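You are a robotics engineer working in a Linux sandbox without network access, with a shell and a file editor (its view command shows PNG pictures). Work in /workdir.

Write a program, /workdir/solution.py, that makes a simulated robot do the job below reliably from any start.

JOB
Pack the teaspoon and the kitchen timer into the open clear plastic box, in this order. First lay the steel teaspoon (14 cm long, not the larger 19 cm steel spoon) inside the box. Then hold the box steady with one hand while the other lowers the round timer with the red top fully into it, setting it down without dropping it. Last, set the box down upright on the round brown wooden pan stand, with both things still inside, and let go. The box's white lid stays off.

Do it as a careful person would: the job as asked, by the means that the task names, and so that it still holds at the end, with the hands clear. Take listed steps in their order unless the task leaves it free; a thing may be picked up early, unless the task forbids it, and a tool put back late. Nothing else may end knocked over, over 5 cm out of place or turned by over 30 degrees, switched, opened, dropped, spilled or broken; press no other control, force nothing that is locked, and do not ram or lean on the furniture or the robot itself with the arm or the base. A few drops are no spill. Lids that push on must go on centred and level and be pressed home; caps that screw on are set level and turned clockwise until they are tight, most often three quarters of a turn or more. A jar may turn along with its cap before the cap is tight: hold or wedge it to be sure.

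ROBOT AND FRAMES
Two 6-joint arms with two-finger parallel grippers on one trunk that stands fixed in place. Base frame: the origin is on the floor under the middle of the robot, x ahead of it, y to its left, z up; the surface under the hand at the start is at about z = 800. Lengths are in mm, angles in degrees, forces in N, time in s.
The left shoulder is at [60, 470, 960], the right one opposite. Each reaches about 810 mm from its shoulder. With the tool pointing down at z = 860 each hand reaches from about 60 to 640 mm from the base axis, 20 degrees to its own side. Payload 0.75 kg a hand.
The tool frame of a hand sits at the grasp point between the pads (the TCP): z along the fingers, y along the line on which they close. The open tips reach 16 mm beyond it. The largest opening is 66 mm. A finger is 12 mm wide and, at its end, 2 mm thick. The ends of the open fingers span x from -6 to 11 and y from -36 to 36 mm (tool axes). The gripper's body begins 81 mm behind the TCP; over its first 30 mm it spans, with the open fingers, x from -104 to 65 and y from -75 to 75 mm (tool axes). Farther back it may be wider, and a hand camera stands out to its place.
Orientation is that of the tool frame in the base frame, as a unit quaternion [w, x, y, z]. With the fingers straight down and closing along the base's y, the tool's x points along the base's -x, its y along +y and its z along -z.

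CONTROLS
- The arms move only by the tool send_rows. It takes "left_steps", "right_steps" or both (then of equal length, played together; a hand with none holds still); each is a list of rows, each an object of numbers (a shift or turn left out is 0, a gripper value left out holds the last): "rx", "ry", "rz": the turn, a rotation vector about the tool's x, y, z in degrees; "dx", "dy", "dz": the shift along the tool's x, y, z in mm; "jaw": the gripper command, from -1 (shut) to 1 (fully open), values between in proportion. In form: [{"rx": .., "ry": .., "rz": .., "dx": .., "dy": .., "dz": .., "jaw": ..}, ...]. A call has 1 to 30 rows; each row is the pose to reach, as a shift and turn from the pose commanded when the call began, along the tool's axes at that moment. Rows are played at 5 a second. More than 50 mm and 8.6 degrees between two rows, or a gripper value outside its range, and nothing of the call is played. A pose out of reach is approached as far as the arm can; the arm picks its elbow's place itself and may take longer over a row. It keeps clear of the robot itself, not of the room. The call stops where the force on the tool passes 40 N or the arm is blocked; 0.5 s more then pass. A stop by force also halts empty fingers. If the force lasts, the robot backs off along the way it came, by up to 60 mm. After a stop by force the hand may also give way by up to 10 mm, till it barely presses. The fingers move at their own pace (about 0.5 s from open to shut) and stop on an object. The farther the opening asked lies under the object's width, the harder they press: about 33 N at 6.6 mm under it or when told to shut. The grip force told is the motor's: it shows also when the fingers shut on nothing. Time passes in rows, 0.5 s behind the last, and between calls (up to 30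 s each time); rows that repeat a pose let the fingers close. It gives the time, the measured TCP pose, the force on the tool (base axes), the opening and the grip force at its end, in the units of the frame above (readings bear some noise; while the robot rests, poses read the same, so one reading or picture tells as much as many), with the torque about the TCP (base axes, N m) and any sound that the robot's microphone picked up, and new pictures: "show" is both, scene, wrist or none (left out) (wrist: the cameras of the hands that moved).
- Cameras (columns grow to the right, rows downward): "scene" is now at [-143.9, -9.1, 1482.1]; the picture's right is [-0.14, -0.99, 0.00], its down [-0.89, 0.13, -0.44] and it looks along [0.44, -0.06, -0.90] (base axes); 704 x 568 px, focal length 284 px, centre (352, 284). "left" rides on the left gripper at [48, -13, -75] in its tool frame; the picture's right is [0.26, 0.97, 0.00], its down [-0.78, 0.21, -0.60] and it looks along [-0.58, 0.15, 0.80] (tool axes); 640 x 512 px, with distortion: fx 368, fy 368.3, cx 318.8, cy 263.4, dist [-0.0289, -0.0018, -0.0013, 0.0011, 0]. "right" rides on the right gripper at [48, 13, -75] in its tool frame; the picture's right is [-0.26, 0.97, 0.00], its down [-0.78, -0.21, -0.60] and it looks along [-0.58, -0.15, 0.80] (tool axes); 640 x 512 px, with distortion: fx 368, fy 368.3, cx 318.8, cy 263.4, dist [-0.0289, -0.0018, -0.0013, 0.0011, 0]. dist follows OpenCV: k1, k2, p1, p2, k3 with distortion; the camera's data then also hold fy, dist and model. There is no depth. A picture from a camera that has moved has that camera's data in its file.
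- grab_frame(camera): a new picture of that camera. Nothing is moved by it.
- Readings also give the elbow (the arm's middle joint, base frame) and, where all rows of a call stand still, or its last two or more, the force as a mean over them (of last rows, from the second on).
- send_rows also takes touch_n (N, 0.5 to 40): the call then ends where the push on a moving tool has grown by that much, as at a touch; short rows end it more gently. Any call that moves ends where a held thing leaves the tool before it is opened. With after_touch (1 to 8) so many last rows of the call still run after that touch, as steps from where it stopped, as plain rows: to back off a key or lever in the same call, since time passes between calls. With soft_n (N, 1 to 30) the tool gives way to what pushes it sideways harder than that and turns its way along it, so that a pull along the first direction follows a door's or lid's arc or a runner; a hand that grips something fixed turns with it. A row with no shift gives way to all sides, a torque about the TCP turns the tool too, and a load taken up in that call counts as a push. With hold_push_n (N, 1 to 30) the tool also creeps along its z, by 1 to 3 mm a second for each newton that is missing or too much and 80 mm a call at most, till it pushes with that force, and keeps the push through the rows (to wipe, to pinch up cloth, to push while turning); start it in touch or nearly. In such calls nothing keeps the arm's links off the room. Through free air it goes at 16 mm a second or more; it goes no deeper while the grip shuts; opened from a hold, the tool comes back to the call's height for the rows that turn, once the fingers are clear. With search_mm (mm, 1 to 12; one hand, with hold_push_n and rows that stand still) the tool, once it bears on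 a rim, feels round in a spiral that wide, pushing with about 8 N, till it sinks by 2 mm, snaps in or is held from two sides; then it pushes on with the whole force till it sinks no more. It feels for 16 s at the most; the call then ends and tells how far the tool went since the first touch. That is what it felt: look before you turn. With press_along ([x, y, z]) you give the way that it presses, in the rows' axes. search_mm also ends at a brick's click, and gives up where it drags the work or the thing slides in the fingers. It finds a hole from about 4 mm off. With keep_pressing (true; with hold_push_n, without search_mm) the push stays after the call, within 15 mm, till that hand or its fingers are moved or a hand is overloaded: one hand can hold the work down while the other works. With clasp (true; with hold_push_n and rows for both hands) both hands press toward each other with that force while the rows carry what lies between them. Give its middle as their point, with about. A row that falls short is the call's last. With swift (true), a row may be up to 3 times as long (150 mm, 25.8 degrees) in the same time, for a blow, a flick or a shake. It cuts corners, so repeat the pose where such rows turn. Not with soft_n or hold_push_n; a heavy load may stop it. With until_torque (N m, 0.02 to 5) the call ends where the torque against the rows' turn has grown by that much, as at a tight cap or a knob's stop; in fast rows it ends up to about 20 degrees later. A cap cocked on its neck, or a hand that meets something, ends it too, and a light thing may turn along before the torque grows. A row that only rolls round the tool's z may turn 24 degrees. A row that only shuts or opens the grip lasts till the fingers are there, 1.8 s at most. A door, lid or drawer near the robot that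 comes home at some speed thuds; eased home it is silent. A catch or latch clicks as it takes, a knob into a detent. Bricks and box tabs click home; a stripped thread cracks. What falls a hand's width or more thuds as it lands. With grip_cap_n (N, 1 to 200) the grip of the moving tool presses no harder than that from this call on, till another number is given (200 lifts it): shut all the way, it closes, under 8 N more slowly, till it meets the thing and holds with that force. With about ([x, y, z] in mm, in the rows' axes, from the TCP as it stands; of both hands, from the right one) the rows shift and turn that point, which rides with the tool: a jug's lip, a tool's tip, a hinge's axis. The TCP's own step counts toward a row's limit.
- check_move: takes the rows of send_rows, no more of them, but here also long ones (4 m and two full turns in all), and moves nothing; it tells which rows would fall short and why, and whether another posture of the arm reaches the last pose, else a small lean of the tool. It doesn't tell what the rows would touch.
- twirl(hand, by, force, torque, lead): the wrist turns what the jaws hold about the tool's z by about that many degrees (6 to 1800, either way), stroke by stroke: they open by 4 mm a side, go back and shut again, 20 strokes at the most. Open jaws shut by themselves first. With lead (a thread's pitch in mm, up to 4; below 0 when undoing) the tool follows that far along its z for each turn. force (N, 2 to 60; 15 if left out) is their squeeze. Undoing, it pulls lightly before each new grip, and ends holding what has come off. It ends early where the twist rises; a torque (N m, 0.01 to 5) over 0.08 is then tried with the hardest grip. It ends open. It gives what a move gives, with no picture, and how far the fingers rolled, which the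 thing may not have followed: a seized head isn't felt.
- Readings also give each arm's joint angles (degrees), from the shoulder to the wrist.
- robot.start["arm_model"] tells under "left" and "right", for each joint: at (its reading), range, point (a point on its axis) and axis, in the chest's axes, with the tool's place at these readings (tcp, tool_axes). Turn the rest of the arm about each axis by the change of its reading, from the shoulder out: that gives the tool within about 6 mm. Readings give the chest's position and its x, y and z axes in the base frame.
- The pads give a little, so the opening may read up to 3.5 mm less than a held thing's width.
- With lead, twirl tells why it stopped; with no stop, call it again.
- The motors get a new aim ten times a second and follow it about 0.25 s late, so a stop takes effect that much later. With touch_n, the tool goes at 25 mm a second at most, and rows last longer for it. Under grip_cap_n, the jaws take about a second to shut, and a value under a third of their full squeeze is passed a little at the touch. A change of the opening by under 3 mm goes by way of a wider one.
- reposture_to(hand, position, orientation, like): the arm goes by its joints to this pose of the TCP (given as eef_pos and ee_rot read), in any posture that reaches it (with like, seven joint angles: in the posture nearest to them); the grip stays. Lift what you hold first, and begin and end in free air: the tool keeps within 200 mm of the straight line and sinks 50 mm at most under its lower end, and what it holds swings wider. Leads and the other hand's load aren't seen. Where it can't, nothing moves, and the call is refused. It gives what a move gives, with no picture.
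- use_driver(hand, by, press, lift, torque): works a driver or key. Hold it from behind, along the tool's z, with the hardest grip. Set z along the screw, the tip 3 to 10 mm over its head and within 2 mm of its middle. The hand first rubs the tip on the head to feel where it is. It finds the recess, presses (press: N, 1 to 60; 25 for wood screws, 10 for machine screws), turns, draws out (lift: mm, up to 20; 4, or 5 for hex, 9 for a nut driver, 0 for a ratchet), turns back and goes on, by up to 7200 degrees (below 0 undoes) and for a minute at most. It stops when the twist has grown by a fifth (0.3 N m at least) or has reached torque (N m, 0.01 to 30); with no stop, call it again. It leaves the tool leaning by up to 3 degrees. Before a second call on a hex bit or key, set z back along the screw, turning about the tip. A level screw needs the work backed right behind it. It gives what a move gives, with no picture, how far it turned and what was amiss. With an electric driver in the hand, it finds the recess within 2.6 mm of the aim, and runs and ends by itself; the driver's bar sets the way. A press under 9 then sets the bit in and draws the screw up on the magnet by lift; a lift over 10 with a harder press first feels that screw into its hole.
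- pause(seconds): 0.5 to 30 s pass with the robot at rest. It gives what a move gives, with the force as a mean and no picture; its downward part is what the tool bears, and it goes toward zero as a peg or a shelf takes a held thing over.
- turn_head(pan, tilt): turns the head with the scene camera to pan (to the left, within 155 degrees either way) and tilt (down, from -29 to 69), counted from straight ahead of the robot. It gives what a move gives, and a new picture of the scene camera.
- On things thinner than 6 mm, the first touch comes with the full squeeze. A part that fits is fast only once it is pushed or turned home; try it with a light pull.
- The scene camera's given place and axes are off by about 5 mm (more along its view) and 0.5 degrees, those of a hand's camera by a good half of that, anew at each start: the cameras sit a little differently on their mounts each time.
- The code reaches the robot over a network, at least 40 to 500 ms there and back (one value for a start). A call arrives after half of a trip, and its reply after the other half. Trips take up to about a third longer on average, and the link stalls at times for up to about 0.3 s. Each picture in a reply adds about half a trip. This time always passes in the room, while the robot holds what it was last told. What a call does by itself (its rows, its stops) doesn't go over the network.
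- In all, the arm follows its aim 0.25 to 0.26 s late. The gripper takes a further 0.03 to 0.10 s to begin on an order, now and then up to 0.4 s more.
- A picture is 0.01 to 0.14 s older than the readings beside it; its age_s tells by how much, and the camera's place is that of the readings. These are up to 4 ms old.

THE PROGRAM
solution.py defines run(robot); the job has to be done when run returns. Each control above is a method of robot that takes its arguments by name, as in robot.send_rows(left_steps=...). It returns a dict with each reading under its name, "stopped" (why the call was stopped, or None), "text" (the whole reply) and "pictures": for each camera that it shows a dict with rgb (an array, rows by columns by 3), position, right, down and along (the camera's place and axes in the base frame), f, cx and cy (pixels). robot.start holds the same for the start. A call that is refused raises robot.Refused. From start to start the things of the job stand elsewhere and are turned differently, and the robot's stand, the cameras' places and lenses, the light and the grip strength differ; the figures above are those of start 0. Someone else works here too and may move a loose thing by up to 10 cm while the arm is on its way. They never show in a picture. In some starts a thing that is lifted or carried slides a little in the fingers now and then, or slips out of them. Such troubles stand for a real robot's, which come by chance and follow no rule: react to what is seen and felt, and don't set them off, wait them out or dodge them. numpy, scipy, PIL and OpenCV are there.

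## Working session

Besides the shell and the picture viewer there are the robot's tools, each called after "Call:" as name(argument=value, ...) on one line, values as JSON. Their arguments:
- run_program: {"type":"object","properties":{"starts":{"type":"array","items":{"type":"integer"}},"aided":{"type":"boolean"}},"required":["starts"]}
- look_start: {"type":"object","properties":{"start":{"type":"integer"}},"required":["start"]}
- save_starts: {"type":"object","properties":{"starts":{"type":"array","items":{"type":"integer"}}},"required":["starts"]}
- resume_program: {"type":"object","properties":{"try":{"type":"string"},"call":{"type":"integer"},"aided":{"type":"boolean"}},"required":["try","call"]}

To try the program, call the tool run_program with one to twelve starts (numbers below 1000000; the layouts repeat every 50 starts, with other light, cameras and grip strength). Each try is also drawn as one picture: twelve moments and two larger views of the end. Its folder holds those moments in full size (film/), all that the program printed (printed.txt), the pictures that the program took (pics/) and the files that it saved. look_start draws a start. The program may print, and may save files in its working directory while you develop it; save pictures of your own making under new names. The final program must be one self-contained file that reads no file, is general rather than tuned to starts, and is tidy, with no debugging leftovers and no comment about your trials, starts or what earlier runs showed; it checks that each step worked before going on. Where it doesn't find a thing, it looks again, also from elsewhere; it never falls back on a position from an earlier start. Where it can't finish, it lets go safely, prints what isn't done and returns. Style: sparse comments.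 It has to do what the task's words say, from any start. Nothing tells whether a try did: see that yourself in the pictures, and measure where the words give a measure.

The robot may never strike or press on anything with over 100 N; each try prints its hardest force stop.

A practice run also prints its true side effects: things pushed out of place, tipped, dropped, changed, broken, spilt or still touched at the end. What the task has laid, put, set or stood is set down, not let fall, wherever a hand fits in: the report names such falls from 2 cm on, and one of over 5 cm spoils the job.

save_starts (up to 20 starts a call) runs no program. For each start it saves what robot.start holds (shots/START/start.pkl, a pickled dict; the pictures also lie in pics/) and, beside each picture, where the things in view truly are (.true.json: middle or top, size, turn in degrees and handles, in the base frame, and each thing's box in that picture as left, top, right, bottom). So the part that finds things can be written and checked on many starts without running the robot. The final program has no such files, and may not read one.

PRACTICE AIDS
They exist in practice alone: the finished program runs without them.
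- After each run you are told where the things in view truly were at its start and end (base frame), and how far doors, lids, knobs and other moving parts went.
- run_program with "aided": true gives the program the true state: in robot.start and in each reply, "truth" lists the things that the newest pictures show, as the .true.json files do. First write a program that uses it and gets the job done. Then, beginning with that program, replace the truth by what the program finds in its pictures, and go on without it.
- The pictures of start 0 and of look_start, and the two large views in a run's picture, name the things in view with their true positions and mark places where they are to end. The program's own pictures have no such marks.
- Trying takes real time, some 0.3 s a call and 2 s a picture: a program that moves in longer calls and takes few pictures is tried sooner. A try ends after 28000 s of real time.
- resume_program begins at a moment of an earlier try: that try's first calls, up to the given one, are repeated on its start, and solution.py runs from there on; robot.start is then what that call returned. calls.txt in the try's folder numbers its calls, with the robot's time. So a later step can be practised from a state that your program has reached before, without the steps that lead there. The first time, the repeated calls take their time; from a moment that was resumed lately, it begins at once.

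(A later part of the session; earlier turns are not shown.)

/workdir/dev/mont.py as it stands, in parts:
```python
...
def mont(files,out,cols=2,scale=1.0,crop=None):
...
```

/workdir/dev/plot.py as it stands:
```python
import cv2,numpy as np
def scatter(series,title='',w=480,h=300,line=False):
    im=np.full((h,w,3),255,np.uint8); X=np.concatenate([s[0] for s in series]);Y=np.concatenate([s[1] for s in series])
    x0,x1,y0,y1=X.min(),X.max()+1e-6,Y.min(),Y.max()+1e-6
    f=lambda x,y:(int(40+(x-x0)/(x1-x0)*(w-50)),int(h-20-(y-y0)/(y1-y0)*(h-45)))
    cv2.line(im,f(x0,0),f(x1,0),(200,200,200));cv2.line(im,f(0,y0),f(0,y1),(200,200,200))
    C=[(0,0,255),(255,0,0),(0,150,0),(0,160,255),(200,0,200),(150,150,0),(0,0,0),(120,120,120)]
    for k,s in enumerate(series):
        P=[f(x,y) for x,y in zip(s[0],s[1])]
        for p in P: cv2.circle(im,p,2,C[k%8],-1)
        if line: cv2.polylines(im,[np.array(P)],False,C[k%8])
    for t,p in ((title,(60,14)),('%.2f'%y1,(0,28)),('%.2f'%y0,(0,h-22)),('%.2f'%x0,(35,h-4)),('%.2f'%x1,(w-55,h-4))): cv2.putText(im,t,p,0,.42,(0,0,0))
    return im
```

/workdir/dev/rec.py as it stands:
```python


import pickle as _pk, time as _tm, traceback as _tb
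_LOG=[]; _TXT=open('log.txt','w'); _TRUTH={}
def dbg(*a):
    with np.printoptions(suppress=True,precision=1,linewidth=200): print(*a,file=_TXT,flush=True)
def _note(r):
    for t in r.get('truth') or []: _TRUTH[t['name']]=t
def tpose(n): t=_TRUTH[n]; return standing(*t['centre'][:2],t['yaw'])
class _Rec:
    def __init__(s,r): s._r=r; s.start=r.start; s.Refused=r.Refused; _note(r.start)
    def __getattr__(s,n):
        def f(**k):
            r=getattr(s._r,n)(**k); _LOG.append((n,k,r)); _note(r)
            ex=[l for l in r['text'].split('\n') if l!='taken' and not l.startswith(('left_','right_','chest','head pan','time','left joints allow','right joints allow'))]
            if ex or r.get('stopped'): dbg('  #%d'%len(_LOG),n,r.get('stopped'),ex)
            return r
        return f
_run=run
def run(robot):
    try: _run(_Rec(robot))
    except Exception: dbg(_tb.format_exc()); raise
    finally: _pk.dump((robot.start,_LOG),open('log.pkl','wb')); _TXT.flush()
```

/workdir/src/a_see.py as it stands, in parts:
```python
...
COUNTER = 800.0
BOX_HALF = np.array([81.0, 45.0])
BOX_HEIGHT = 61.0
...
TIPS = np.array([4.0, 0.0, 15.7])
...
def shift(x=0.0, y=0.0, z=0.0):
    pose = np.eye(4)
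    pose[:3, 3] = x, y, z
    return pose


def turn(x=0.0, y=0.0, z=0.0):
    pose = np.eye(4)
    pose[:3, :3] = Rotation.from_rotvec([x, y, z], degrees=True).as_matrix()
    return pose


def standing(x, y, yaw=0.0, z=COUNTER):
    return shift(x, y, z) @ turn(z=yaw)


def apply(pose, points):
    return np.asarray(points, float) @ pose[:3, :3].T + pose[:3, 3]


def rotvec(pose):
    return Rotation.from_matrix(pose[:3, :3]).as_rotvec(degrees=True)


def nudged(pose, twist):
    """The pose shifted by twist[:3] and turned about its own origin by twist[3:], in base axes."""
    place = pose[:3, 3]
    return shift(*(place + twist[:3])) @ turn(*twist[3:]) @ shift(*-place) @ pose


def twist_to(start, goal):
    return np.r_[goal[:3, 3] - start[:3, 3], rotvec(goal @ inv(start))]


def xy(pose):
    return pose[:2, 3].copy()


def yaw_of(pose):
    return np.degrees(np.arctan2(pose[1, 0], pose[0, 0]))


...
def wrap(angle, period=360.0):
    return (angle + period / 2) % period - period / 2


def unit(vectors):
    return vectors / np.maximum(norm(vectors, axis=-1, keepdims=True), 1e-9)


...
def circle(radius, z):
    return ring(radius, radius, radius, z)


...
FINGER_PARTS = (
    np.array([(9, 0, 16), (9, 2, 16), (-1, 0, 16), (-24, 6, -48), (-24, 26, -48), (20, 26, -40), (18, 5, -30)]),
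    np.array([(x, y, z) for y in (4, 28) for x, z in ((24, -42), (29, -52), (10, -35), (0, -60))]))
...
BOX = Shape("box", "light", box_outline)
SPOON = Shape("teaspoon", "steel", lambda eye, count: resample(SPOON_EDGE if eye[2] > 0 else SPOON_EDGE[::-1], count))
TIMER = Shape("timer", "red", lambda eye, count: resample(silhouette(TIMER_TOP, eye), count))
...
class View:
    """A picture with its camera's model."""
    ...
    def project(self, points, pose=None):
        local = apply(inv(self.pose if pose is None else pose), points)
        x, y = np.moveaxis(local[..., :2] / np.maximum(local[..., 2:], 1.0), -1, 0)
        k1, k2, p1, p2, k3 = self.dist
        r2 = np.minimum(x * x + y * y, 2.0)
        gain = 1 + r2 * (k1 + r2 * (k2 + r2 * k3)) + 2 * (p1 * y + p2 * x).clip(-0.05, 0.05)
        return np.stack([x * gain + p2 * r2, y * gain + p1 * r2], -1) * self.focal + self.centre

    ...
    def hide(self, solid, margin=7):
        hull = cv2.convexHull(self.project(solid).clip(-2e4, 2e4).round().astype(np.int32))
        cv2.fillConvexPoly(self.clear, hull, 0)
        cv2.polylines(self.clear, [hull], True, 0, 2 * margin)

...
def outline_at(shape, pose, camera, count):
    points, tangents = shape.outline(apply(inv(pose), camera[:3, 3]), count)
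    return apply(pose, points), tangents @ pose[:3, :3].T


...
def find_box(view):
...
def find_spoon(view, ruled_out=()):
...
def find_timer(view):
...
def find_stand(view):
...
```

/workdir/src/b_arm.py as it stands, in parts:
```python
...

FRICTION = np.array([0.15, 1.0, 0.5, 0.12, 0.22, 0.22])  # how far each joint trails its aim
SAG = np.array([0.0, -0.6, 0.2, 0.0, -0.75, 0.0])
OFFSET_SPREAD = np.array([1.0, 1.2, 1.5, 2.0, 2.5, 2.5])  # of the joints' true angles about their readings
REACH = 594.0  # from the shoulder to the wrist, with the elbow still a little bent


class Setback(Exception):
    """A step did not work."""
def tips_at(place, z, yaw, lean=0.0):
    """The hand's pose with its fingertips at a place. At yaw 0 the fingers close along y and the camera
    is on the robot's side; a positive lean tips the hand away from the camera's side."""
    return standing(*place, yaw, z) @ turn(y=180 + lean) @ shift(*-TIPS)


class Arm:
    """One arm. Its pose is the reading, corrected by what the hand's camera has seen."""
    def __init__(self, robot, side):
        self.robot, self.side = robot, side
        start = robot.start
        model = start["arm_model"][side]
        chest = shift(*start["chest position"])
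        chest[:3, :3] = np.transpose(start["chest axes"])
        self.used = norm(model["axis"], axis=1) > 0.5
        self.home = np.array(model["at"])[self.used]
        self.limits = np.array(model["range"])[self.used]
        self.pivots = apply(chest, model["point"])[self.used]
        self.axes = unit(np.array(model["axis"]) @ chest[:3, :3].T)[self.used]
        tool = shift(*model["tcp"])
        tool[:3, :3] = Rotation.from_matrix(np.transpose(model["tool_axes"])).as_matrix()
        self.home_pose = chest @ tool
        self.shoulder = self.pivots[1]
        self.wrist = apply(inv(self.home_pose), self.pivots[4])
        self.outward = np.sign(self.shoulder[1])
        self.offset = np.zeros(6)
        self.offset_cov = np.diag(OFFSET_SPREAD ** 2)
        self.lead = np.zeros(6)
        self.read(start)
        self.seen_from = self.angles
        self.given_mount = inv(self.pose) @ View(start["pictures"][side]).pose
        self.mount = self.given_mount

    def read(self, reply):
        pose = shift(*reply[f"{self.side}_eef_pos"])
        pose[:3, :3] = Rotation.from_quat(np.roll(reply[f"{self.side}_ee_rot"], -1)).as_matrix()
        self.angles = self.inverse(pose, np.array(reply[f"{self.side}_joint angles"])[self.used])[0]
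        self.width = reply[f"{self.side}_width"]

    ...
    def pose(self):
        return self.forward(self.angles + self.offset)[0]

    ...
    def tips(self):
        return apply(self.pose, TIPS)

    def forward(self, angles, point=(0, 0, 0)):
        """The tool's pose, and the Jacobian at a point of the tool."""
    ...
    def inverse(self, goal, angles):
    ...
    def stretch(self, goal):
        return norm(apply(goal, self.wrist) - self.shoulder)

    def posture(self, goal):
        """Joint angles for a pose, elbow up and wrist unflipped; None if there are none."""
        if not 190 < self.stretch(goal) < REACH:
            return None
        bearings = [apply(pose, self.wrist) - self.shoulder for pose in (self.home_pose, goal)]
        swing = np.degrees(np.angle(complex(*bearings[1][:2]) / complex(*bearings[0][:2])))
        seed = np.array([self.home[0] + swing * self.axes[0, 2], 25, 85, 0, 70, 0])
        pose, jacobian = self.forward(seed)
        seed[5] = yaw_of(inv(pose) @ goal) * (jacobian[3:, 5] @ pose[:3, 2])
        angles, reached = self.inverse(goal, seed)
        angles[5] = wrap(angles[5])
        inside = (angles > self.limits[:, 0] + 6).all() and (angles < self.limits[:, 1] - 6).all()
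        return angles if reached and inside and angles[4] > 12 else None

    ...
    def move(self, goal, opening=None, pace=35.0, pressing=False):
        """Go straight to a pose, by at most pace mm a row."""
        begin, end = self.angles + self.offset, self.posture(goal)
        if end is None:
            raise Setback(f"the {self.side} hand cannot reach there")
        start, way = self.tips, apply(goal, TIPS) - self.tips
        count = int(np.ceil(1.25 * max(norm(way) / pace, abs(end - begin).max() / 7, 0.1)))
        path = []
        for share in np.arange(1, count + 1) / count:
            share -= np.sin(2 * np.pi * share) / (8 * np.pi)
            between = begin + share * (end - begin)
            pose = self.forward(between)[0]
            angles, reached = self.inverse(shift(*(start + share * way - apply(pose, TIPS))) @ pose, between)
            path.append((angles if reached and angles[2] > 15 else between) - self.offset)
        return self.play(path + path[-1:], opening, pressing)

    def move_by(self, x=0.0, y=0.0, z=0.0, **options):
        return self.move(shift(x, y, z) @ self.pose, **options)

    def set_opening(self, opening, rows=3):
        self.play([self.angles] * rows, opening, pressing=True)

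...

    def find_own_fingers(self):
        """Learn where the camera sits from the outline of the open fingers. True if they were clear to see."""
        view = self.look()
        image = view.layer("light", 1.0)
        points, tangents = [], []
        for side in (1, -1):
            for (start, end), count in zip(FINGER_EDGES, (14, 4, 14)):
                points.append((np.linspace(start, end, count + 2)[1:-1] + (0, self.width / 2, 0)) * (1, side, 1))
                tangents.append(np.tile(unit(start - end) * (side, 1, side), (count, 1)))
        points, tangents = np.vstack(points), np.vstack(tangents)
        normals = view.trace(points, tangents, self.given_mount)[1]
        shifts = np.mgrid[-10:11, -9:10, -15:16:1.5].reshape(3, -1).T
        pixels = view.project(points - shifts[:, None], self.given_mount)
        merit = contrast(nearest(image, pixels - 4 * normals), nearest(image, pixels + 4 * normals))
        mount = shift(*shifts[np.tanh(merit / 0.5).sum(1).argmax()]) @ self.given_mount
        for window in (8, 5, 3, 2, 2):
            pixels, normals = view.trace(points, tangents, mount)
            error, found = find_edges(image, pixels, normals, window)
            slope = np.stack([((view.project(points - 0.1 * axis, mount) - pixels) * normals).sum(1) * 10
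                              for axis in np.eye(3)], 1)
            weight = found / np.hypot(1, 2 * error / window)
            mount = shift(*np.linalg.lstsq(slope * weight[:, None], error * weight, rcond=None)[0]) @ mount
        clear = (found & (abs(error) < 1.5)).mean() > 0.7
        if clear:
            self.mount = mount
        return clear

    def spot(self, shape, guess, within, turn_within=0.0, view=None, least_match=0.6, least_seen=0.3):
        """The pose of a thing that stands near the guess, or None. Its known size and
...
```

```bash
cd /workdir
cat > dev/lag.py <<'E'
import sys,pickle,types; sys.path[:0]=['dev']
exec(open('src/a_see.py').read()+open('src/b_arm.py').read())
from plot import scatter; from mont import mont
np.set_printoptions(suppress=True,linewidth=200,formatter={'float':lambda v:'%5.1f'%v})
def chains(run):
    st,L=pickle.load(open(f'runs/{run}/log.pkl','rb'))
    for h in ('left','right'):
        a=Arm(types.SimpleNamespace(start=st),h); cmd=shift(*a.pose[:3,3])@turn(y=180); qa=a.inverse(cmd,a.angles)[0]; C=[]
        for n,k,r in L:
            if n!='send_rows' or h+'_steps' not in k: continue
            if r['stopped'] or 'out of reach' in r['text']: break
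            A=[qa]
            for w in k[h+'_steps']:
                p=cmd@shift(w['dx'],w['dy'],w['dz'])@turn(w['rx'],w['ry'],w['rz']); qa=a.inverse(p,qa)[0]; A.append(qa)
            cmd=p; q0=a.angles; a.read(r); C.append((np.array(A),q0,a.angles,a.stretch(a.pose)))
        yield h,C
if __name__=='__main__':
    S=[]
    for run in sys.argv[1:]:
        for h,C in chains(run):
            if not S:
                for A,q0,q,s in C[2:16]: print(len(A),q[1:3],'daim',(A[-1]-A[0])[[1,2,4]],'last',(A[-1]-A[max(-5,-len(A))])[[1,2,4]],'dq',(q-q0)[[1,2,4]],'lag',(A[-1]-q)[[1,2,4]])
            S.append(C)
    ims=[]
    for j in (1,2,4):
        for lng in (1,0):
            ims.append(scatter([np.array([(s,(A[-1]-q)[j]) for C in S for A,q0,q,s in C if (len(A)>5)==lng and sg*(A[-1]-A[max(-6,-len(A))])[j]>.5 and sg*(q-q0)[j]>.25]).T for sg in (1,-1)],f'j{j} lag vs stretch long={lng} red=+',330))
    mont(ims,'/tmp/m1.png',6)
E
python3 dev/lag.py 005_start4 005_start9 005_start30
```

```text
15 [ 37.2  52.9] daim [ 51.7 -64.0  11.6] last [ 13.8 -21.5   7.8] dq [ 52.5 -64.3  12.6] lag [ -0.2   0.7  -0.8]
3 [ 36.9  54.2] daim [ -2.8   2.0  -1.0] last [ -2.8   2.0  -1.0] dq [ -0.2   1.4  -0.9] lag [ -2.8   1.3  -0.9]
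5 [ 38.1  60.8] daim [  4.1   6.5  -9.2] last [  4.1   6.5  -9.2] dq [  1.2   6.6  -8.8] lag [  0.1   1.1  -1.3]
3 [ 39.1  60.4] daim [  1.0  -1.3  -0.3] last [  1.0  -1.3  -0.3] dq [  0.9  -0.4  -0.6] lag [  0.2   0.2  -1.0]
6 [ 31.5  77.4] daim [ -9.5  16.5 -12.7] last [ -6.0  12.8 -10.4] dq [ -7.6  17.0 -13.7] lag [ -1.7  -0.3  -0.1]
3 [ 31.4  75.2] daim [  0.1  -2.3   1.2] last [  0.1  -2.3   1.2] dq [ -0.1  -2.3   1.7] lag [ -1.6  -0.4  -0.5]
14 [ 48.2  38.6] daim [ 18.2 -35.4  34.2] last [  4.2  -8.3   7.3] dq [ 16.8 -36.6  34.5] lag [ -0.2   0.8  -0.8]
3 [ 47.9  40.8] daim [ -2.6   2.3  -0.9] last [ -2.6   2.3  -0.9] dq [ -0.3   2.2  -1.0] lag [ -2.5   0.9  -0.8]
11 [ 27.1  67.1] daim [-20.5  26.1 -16.1] last [ -5.4   6.2  -3.9] dq [-20.8  26.3 -16.2] lag [ -2.2   0.7  -0.6]
3 [ 27.2  67.2] daim [  2.2   0.1   0.0] last [  2.2   0.1   0.0] dq [  0.1   0.1   0.0] lag [ -0.1   0.7  -0.6]
5 [ 36.1  65.2] daim [  9.2  -2.9  -7.2] last [  9.2  -2.9  -7.2] dq [  8.9  -2.0  -7.2] lag [  0.3  -0.1  -0.6]
3 [ 36.5  64.9] daim [  0.4  -0.1   0.6] last [  0.4  -0.1   0.6] dq [  0.4  -0.3   0.6] lag [  0.3   0.1  -0.6]
22 [ 41.8  54.2] daim [  5.0 -10.4   5.2] last [  0.8  -1.7   0.8] dq [  5.3 -10.7   5.3] lag [ -0.0   0.5  -0.8]
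6 [ 41.9  53.6] daim [  0.6  -1.4   0.7] last [  0.5  -1.0   0.5] dq [  0.2  -0.5   0.1] lag [  0.4  -0.4  -0.2]
```

View /tmp/m1.png

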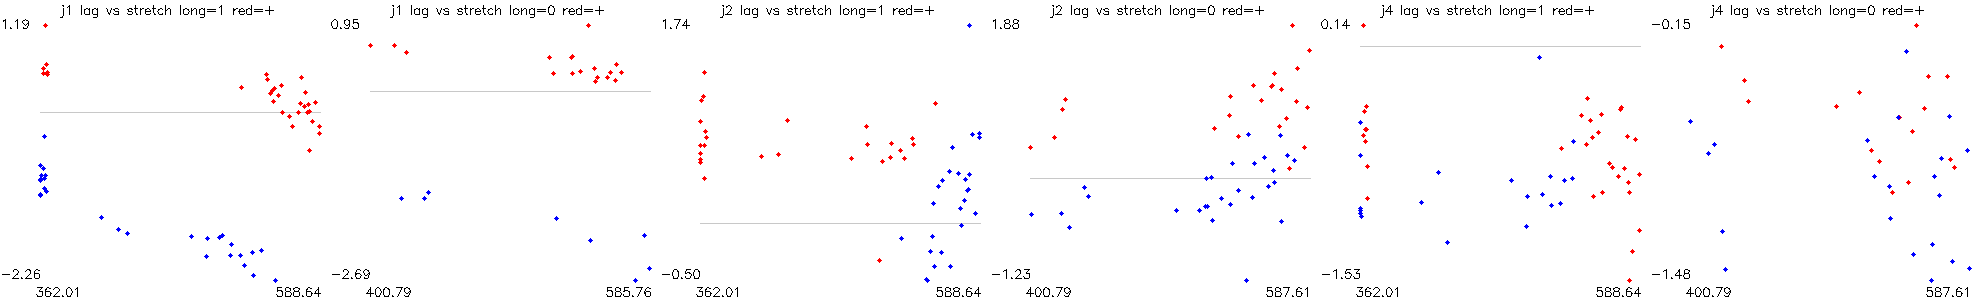

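```bash
cd /workdir && python3 - <<'E'
s=open('src/b_arm.py').read()
def rep(a,b):
    global s
    assert a in s,a
    s=s.replace(a,b)
rep('''FRICTION = np.array([0.15, 1.0, 0.5, 0.12, 0.22, 0.22])  # how far each joint trails its aim
SAG = np.array([0.0, -0.6, 0.2, 0.0, -0.75, 0.0])
OFFSET_SPREAD = np.array([1.0, 1.2, 1.5, 2.0, 2.5, 2.5])''','''OFFSET_SPREAD = np.array([1.0, 0.8, 1.2, 2.2, 2.2, 2.6])''')
rep('''REACH = 594.0  # from the shoulder to the wrist, with the elbow still a little bent
''','''REACH = 596.0  # from the shoulder to the wrist, with the elbow still a little bent
OPEN = 66.0
TRAVEL_HEIGHT = COUNTER + 90
''')
rep('''        self.lead = np.zeros(6)
        self.read(start)
''','''        self.read(start)
        self.aim = self.angles + self.lag(self.angles)[0]
''')
rep('''        pose = shift(*reply[f"{self.side}_eef_pos"])
        pose[:3, :3] = Rotation.from_quat(np.roll(reply[f"{self.side}_ee_rot"], -1)).as_matrix()
        self.angles = self.inverse(pose, np.array(reply[f"{self.side}_joint angles"])[self.used])[0]
''','''        self.angles = np.array(reply[f"{self.side}_joint angles"])[self.used]
''')
a=s.index('    def set_opening');b=s.index('    def find_own_fingers')
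s=s[:a]+'''    def travel(self, goal, opening=None, pace=40.0):
        """Rise clear of the things on the counter, then go to a pose."""
        if self.tips[2] < TRAVEL_HEIGHT - 12:
            self.move(self.within_reach(shift(z=TRAVEL_HEIGHT - self.tips[2]) @ self.pose), pace=20)
        self.move(goal, opening, pace)

    def trim(self, goal, tolerance=1.0):
        """Take out what is left of a sideways error with the waist and the wrist, which stick least."""
        for _ in range(3):
            error = np.r_[(apply(goal, TIPS) - self.tips)[:2], rotvec(goal @ inv(self.pose))[2]]
            if norm(error[:2]) < tolerance or norm(error[:2]) > 12:
                return
            jacobian = self.forward(self.angles + self.offset, TIPS)[1][[0, 1, 5]] * (1, 0, 0, 0, 1, 1)
            step = np.linalg.solve(jacobian.T @ jacobian + 0.3 * np.eye(6), jacobian.T @ error)
            self.play([self.angles + 0.8 * step] * 2)

    def set_opening(self, opening, rows=3):
        self.send([self.aim] * rows, opening)

    def lag(self, angles):
        """How far each joint hangs under its aim, and how far friction keeps it behind."""
        load = (self.stretch(self.forward(angles)[0]) - 360) / 200
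        return (np.array([0, -0.15 - 0.75 * load, 0.2, 0, -0.7, 0]),
                np.array([0.13, max(0.75 + 0.4 * load, 0.5), 0.45, 0.1, 0.15, 0.2]))

    def play(self, path, opening=None, pressing=False):
        """Follow a path of joint readings, leading each joint by its lag."""
        before = anchor = self.angles
        sag, friction = self.lag(before)
        lead = (self.aim - before - sag) / friction
        aims = []
        for angles in path:
            moving = abs(angles - anchor) > 0.07
            lead = np.where(moving, np.sign(angles - anchor), lead.clip(-1, 1))
            anchor = np.where(moving, angles, anchor)
            sag, friction = self.lag(angles)
            aims.append(angles + sag + lead * friction)
        self.send(aims, opening)
        if not pressing:
            gone = self.angles - (path[-5] if len(path) > 4 else before)
            lead = np.where(gone * lead > 0.25, lead, ((self.aim - self.angles - sag) / friction).clip(-1, 1))
            self.aim = self.angles + sag + lead * friction

    def send(self, aims, opening):
        poses = [self.forward(self.aim)[0]]
        for aim in aims:
            step = twist_to(poses[-1], self.forward(aim)[0])
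            parts = 1 + int(max(norm(step[:3]) / 47, norm(step[3:]) / 8))
            poses += [self.forward(angles)[0] for angles in np.linspace(self.aim, aim, parts + 1)[1:]]
            self.aim = aim
        jaw = {} if opening is None else {"jaw": float(np.clip(2 * opening / OPEN - 1, -1, 1))}
        for first in range(0, len(poses) - 1, 21):
            steps = [twist_to(np.eye(4), inv(poses[first]) @ pose) for pose in poses[first + 1:first + 22]]
            rows = [dict(zip(("dx", "dy", "dz", "rx", "ry", "rz"), step.tolist()), **jaw) for step in steps]
            reply = self.robot.send_rows(**{f"{self.side}_steps": rows})
            self.read(reply)
            if reply["stopped"] or "out of reach" in reply["text"]:
                self.aim = self.angles + self.lag(self.angles)[0]
                raise Setback(f"the {self.side} hand stopped: {reply['stopped'] or 'out of reach'}")

    def look(self):
        """A picture from the hand's camera, with the fingers masked."""
        view = View(self.robot.grab_frame(camera=self.side)["pictures"][self.side])
        view.pose = self.pose @ self.mount
        self.hide_fingers(view)
        kept = np.exp(-0.002 - norm(self.angles - self.seen_from) / 2500)
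        self.offset_cov = kept * self.offset_cov + (1 - kept) * np.diag(OFFSET_SPREAD ** 2)
        self.seen_from = self.angles
        return view

    def hide_fingers(self, view, margin=7):
        for part in FINGER_PARTS:
            for side in (1, -1):
                view.hide(apply(self.pose, (part + (0, self.width / 2, 0)) * (1, side, 1)), margin)

'''+s[b:]
rep('''    def posture(self, goal):''','''    def within_reach(self, goal):
        """The pose, drawn toward the shoulder as far as need be."""
        wrist = apply(goal, self.wrist) - self.shoulder
        excess = norm(wrist[:2]) - np.sqrt((REACH - 4) ** 2 - wrist[2] ** 2)
        return shift(*(-max(excess, 0) * unit(wrist[:2]))) @ goal

    def posture(self, goal):''')
rep("        return self.play(path + path[-1:], opening, pressing)","        self.play(path + path[-1:], opening, pressing)")
rep("        return self.move(shift(x, y, z)","        self.move(shift(x, y, z)")
open('src/b_arm.py','w').write(s)
E
cat >> dev/rec.py <<'E'
_locate=locate; _NV=[0]
def snap(view,name,marks=()):
    im=(255*(view.rgb[...,::-1]/255)**.8).astype(np.uint8).copy()
    cv2.drawContours(im,cv2.findContours(view.clear,cv2.RETR_LIST,cv2.CHAIN_APPROX_SIMPLE)[0],-1,(140,60,0),1)
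    for P,c in marks:
        for p in P: cv2.circle(im,tuple(p.clip(-99,9999).round().astype(int).tolist()),1,c,-1)
    _NV[0]+=1; cv2.imwrite('v%03d_%d_%s.jpg'%(_NV[0],len(_LOG),name.replace(' ','')),im)
def locate(view,shape,guess,*a,**k):
    r=_locate(view,shape,guess,*a,**k); cam=nudged(view.pose,r.camera_twist)
    snap(view,shape.name,[(view.project(outline_at(shape,guess,view.pose,50)[0]),(0,200,255)),(view.project(outline_at(shape,r.pose,cam,120)[0],cam),(0,255,0))])
    dbg('  v%03d #%d %s m%.2f s%.2f'%(_NV[0],len(_LOG),shape.name,r.match,r.seen),'d',twist_to(guess,r.pose),'cam',r.camera_twist)
    return r
def tru(tag=''):
    o='TRUTH #%d %s'%(len(_LOG),tag)
    for n in ('food box','teaspoon','kitchen timer'):
        t=_TRUTH.get(n)
        if t: o+=' | %s %s y%d t%d'%(n[-5:],[int(v) for v in t['centre']],t['yaw'],t['tilt'])
    dbg(o,_TRUTH.get('dial',{}).get('now',''))
E
cat > dev/e4.py <<'E'


def viewpoint(arm, point, height, yaw, lean=0.0, above_middle=0.22):
    goal = tips_at((0, 0), height, yaw, lean)
    camera = goal @ arm.mount
    ray = camera[:3, 2] - above_middle * camera[:3, 1]
    seen = camera[:3, 3] + ray * (point[2] - camera[2, 3]) / ray[2]
    return arm.within_reach(shift(*(point - seen)[:2]) @ goal)

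def wall_grip(quarter, along, flip, lean, roll=8, depth=25):
    out = BOX_HALF[(quarter + 1) % 2] - 6.6
    return turn(z=90 * quarter) @ shift(along, out, BOX_HEIGHT - depth) @ turn(x=-roll) @ turn(z=180 * flip) @ turn(y=180 + lean) @ shift(*-TIPS)

def run(robot):
    L,R=A=[Arm(robot,h) for h in ('left','right')]
    def sc(tag):
        v=View(robot.grab_frame(camera='scene')['pictures']['scene']); snap(v,'scene_'+tag); tru(tag+' w %.1f %.1f'%(L.width,R.width)); return v
    def park(a): a.travel(tips_at((300,350*a.outward),990,0),66)
    def mv(a,g,**k): a.move(g,**k); dbg('  move err',apply(a.pose,TIPS)-apply(g,TIPS),rotvec(a.pose@inv(g)))
    def tr(a,g): n=len(_LOG); a.trim(g); dbg('  trim err',apply(a.pose,TIPS)-apply(g,TIPS),len(_LOG)-n)
    for a in A:
        a.move(tips_at((400,240*a.outward),1070,-15*a.outward,-50),66); dbg(a.side,a.find_own_fingers(),(a.mount-a.given_mount)[:3,3]); park(a)
    v=sc('start'); box=find_box(v).pose; spoon=find_spoon(v).pose; timer=find_timer(v).pose; stand=find_stand(v).pose
    box=standing(*xy(box),90+wrap(yaw_of(box)-90,180))
    G=wall_grip(0,0,0,-15); goal=standing(320,5,90)
    R.travel(viewpoint(R,apply(box,(0,0,40)),930,yaw_of(box),0)); box=R.spot(BOX,box,48,12)
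    mv(R,shift(z=45)@box@G); box=R.spot(BOX,box,12,4)
    mv(R,box@G,opening=36,pace=12); R.set_opening(0); sc('boxgrip'); held=inv(R.pose)@box
    mv(R,shift(z=22)@R.pose,pace=10); sc('boxlift'); r=locate(R.look(),BOX,R.pose@held,8,4,spread=(5,5,5,6,6,5)); dbg('tilt',rotvec(r.pose@turn(z=-yaw_of(r.pose))))
    mv(R,shift(z=22)@goal@inv(held),pace=20); mv(R,goal@inv(held),pace=6,pressing=True); sc('boxdown'); R.set_opening(36); mv(R,shift(z=50)@R.pose,pace=15); park(R); sc('staged'); box=goal
    yaw=yaw_of(spoon)+180
    L.travel(viewpoint(L,apply(spoon,(0,0,5)),900,yaw)); spoon=L.spot(SPOON,spoon,48,12)
    mv(L,spoon@tips_at((28,0),40,180)); spoon=L.spot(SPOON,spoon,12,4)
    g=spoon@tips_at((5,0),2,180); mv(L,shift(z=18)@g,opening=32); mv(L,g,pace=6,pressing=True); s2=L.spot(SPOON,spoon,6,0); spoon=spoon if s2 is None else s2
    dbg('tips in spoon',apply(inv(spoon),L.tips)); L.set_opening(0); held=inv(L.pose)@spoon; sc('spoongrip')
    mv(L,shift(z=30)@L.pose,pace=10); r=locate(L.look(),SPOON,L.pose@held,6,4,spread=(4,4,3,6,6,5)); held=inv(L.pose)@r.pose; sc('spoonlift')
    L.travel(viewpoint(L,apply(box,(50,0,61)),930,-90,0,.5),pace=25); box=L.spot(BOX,box,40,12,least_seen=.2)
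    g=box@standing(0,0,12,2)@inv(held)
    mv(L,shift(y=55,z=75)@g); box=L.spot(BOX,box,8,0,least_seen=.1)
    g=box@standing(0,0,12,2)@inv(held)
    mv(L,shift(z=75)@g); mv(L,shift(z=63)@g); tr(L,g); sc('spoonover'); snap(L.look(),'over')
    mv(L,shift(z=25)@g,pace=10); tr(L,g); snap(L.look(),'half'); mv(L,g,pace=6,pressing=True); sc('spoondown'); snap(L.look(),'down')
    L.set_opening(16); mv(L,shift(z=85)@L.pose,pace=15); sc('spoonlaid')
    L.travel(viewpoint(L,apply(box,(0,0,40)),930,90,40),66); box=L.spot(BOX,box,24,8)
    G=wall_grip(2,-42,1,40)
    mv(L,shift(z=50)@box@G); box=L.spot(BOX,box,12,4)
    mv(L,box@G,opening=36,pace=12); L.set_opening(0); sc('hold'); bheld=inv(L.pose)@box; snap(L.look(),'hold')
    R.travel(viewpoint(R,apply(box,(-45,0,40)),900,0)); rbox=R.spot(BOX,box,32,8,least_match=.4)
    R.travel(viewpoint(R,apply(timer,(0,0,55)),910,0)); timer=R.spot(TIMER,timer,48)
    mv(R,tips_at(xy(timer),870,0)); timer=R.spot(TIMER,timer,8); g=tips_at(xy(timer),822,0); tr(R,g)
    mv(R,tips_at(xy(timer),853,0),pace=8); tr(R,g); timer=R.spot(TIMER,timer,4); dbg('timer in hand',apply(inv(R.pose)@timer,(0,0,50))-TIPS)
    g=tips_at(xy(timer),822,0); mv(R,g,pace=8); sc('timerround'); R.set_opening(0); held=inv(R.pose)@timer; sc('timergrip')
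    mv(R,shift(z=75)@R.pose,pace=12); r=locate(R.look(),TIMER,R.pose@held,4,0,spread=(4,4,4,4,4,1)); sc('timerlift')
    g=rbox@standing(-22,0,-90,8)@inv(held)
    mv(R,shift(z=65)@g,pace=20); tr(R,g); snap(R.look(),'over'); snap(L.look(),'lover'); sc('timerover')
    mv(R,shift(z=25)@g,pace=10); tr(R,g); mv(R,g,pace=6,pressing=True); sc('timerdown'); snap(R.look(),'down'); snap(L.look(),'ldown')
    R.set_opening(66); sc('timerfree'); mv(R,shift(z=55)@R.pose,pace=10); sc('timerleft'); snap(R.look(),'left'); park(R)
    mv(L,shift(z=28)@L.pose,pace=8); sc('fulllift'); snap(L.look(),'lift')
    g=standing(*xy(stand),90,813)@inv(bheld); mv(L,shift(z=15)@g,pace=20); sc('overstand'); snap(L.look(),'overstand'); mv(L,g,pace=5,pressing=True); sc('onstand')
    L.set_opening(36); mv(L,shift(z=60)@L.pose,pace=12); sc('end'); snap(L.look(),'end')
E
cat src/a_see.py src/b_arm.py dev/e4.py dev/rec.py > solution.py
```

```text
(no output)
```

Call:
run_program(starts=[4], aided=true)

```text
start 4: the program crashed; ended at 68 s after 41 calls; force stops 0; side effects: teaspoon is still touched; picture: runs/006_start4/film.png
truly, at the start (base frame, mm): teaspoon middle [415.0, 167.0, 807.0], turned 178.0 degrees; food box middle [326.0, 7.0, 830.0], turned -139.0 degrees; kitchen timer middle [440.0, -248.0, 817.0], turned 23.0 degrees; wooden pan stand middle [332.0, 300.0, 807.0], turned -156.0 degrees; dial middle [440.0, -248.0, 848.0], turned to 0.0 degrees (shut 0.0, open 355.0); banana slice middle [546.0, 18.0, 818.0], turned -41.0 degrees; banana slice middle [552.0, 97.0, 818.0], turned 30.0 degrees; banana slice middle [542.0, 63.0, 818.0], turned -84.0 degrees; banana slice middle [546.0, 19.0, 809.0], turned -35.0 degrees; banana slice middle [552.0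, 97.0, 809.0], turned 21.0 degrees; banana slice middle [543.0, 61.0, 809.0], turned -76.0 degrees; black grape middle [537.0, 270.0, 812.0], turned -111.0 degrees; green grape middle [549.0, 248.0, 812.0], turned 82.0 degrees; green grape middle [532.0, 293.0, 812.0], turned -24.0 degrees; black grape middle [566.0, 232.0, 812.0], turned 69.0 degrees; spoilt banana slice middle [584.0, -10.0, 809.0], turned 96.0 degrees
truly, at the end (base frame, mm): teaspoon middle [314.0, 89.0, 881.0], turned 104.0 degrees; food box middle [317.0, 7.0, 830.0], turned -87.0 degrees; kitchen timer middle [440.0, -248.0, 817.0], turned 23.0 degrees; wooden pan stand middle [332.0, 300.0, 807.0], turned -156.0 degrees; dial middle [440.0, -248.0, 848.0], turned to 0.0 degrees (shut 0.0, open 355.0); banana slice middle [542.0, 63.0, 818.0], turned -84.0 degrees; banana slice middle [543.0, 61.0, 809.0], turned -76.0 degrees; banana slice middle [552.0, 97.0, 818.0], turned 30.0 degrees; banana slice middle [552.0, 97.0, 809.0], turned 21.0 degrees; banana slice middle [577.0, 43.0, 816.0], turned -34.0 degrees; kiwi slice middle [593.0, 92.0, 813.0], turned 170.0 degrees; spoilt banana slice middle [584.0, -10.0, 809.0], turned 96.0 degrees; mango cube middle [608.0, 40.0, 826.0], turned 87.0 degrees; steel plate of cut fruit middle [605.0, 55.0, 809.0], turned -90.0 degrees; mango cube middle [604.0, 13.0, 825.0], turned -153.0 degrees; left burner knob middle [529.0, -497.0, 856.0], turned to 0.0 degrees (shut 0.0, open 140.0)
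truly, parts that move: dial turns from 0 (shut) to 355 (open) degrees: 0 at the start, 0 to 0 on the way, 0 at the end; kitchen scale tare button slides from 0 (shut) to 2 (open) mm: -0 at the start, -0 to -0 on the way, -0 at the end; left burner knob turns from 0 (shut) to 140 (open) degrees: 0 at the start, 0 to 0 on the way, 0 at the end
Traceback (most recent call last):
  File "solution.py", line 739, in run
    try: _run(_Rec(robot))
         ~~~~^^^^^^^^^^^^^
  File "solution.py", line 698, in run
    g=box@standing(0,0,12,2)@inv(held)
      ~~~^~~~~~~~~~~~~~~~~~~
ValueError: matmul: Input operand 0 does not have enough dimensions (has 0, gufunc core with signature (n?,k),(k,m?)->(n?,m?) requires 1)
```

```bash
cd /workdir; cat $(ls -d runs/* | tail -1)/log.txt
```

```text
left True [-2.7  1.9  5.7]
right True [ 2.8 -0.5 -1.1]
TRUTH #7 start w 66.0 66.0 | d box [326, 7, 830] y-139 t0 | spoon [415, 167, 807] y178 t0 | timer [440, -248, 817] y23 t0 0.0
  v002 #7 timer m0.99 s1.00 d [ 1.8  0.3 -0.   0.   0.   2.1] cam [-0. -0.  0. -0. -0. -0.]
  v003 #9 box m0.89 s0.97 d [11.9 -3.4 -0.  -0.   0.  -0.6] cam [ 0.6  1.2  2.   0.7 -0.5  0. ]
  move err [-3.  -1.  -4.9] [-0.4  0.7  0.4]
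  v004 #11 box m0.73 s0.47 d [-1.1  1.4 -0.   0.  -0.  -0.1] cam [-0.4 -0.2  0.2 -0.1  0.   0.3]
  move err [-0.1  0.1  2.1] [-0.1  0.  -0.1]
TRUTH #14 boxgrip w 66.0 3.9 | d box [325, 8, 830] y-139 t0 | spoon [415, 167, 807] y178 t0 | timer [440, -248, 817] y23 t0 0.0
  move err [ 1.2  1.3 -5. ] [ 0.2 -0.3 -0.1]
TRUTH #16 boxlift w 66.0 3.4 | d box [326, 10, 846] y-139 t3 | spoon [415, 167, 807] y178 t0 | timer [440, -248, 817] y23 t0 0.0
  v007 #17 box m0.79 s0.16 d [-2.4  2.1 -1.9  1.8  1.2  0.6] cam [-0.  0.  0.  0. -0.  0.]
tilt [1.9 0.9 0. ]
  move err [-1.8 -1.9  1. ] [-0.5  0.   0.2]
  move err [0.5 0.8 3.9] [ 0.6 -0.3  0.2]
TRUTH #20 boxdown w 66.0 3.4 | d box [318, 7, 832] y-87 t3 | spoon [415, 167, 807] y178 t0 | timer [440, -248, 817] y23 t0 0.0
  move err [0.3 1.1 2.3] [ 0.5 -0.3  0.2]
TRUTH #24 staged w 66.0 66.0 | d box [317, 7, 830] y-87 t0 | spoon [415, 167, 807] y178 t0 | timer [440, -248, 817] y23 t0 0.0
  v010 #26 teaspoon m0.96 s1.00 d [14.8 -0.3  0.   0.   0.   2.6] cam [ 5.7 -1.3 -0.3 -0.6 -2.6 -0.5]
  move err [-4.1  0.4  0. ] [ 0.2  0.2 -0.4]
  v011 #28 teaspoon m0.94 s1.00 d [ 2.8  4.3  0.1 -0.  -0.  -0. ] cam [ 0.4  1.8 -2.   0.9 -0.1 -0.5]
  move err [1.2 0.1 0.2] [-0.2  0.   0.3]
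  move err [1.2 1.3 1.2] [0.2 0.2 0.2]
  v012 #31 teaspoon m0.96 s0.81 d [ 0.5  1.   0.  -0.  -0.   0. ] cam [-0.3  0.3 -0.1  0.2  0.1 -0.1]
tips in spoon [ 4.6 -0.8  3.1]
TRUTH #33 spoongrip w 4.7 66.0 | d box [317, 7, 830] y-87 t0 | spoon [415, 166, 807] y178 t1 | timer [440, -248, 817] y23 t0 0.0
  move err [ 0.9  0.8 -4.1] [0.3 0.2 0.1]
  v014 #35 teaspoon m0.94 s0.24 d [-1.  -1.1  0.6 -0.4  0.7 -0.1] cam [-0. -0. -0. -0.  0. -0.]
TRUTH #36 spoonlift w 4.7 66.0 | d box [317, 7, 830] y-87 t0 | spoon [416, 166, 834] y178 t2 | timer [440, -248, 817] y23 t0 0.0
  v016 #39 box m0.89 s0.35 d [ 5.3 32.1  0.  -0.  -0.   4.6] cam [ 0.1  1.4 -1.   0.7 -0.1 -0.1]
  move err [-2.   4.  -3.3] [ 0.7  0.6 -0.5]
  v017 #41 box m0.15 s0.37 d [ 1.2 -3.2  0.  -0.  -0.   0.1] cam [-0.2  0.2 -0.1  0.1  0.  -0.1]
Traceback (most recent call last):
  File "solution.py", line 739, in run
    try: _run(_Rec(robot))
         ~~~~^^^^^^^^^^^^^
  File "solution.py", line 698, in run
    g=box@standing(0,0,12,2)@inv(held)
      ~~~^~~~~~~~~~~~~~~~~~~
ValueError: matmul: Input operand 0 does not have enough dimensions (has 0, gufunc core with signature (n?,k),(k,m?)->(n?,m?) requires 1)
```

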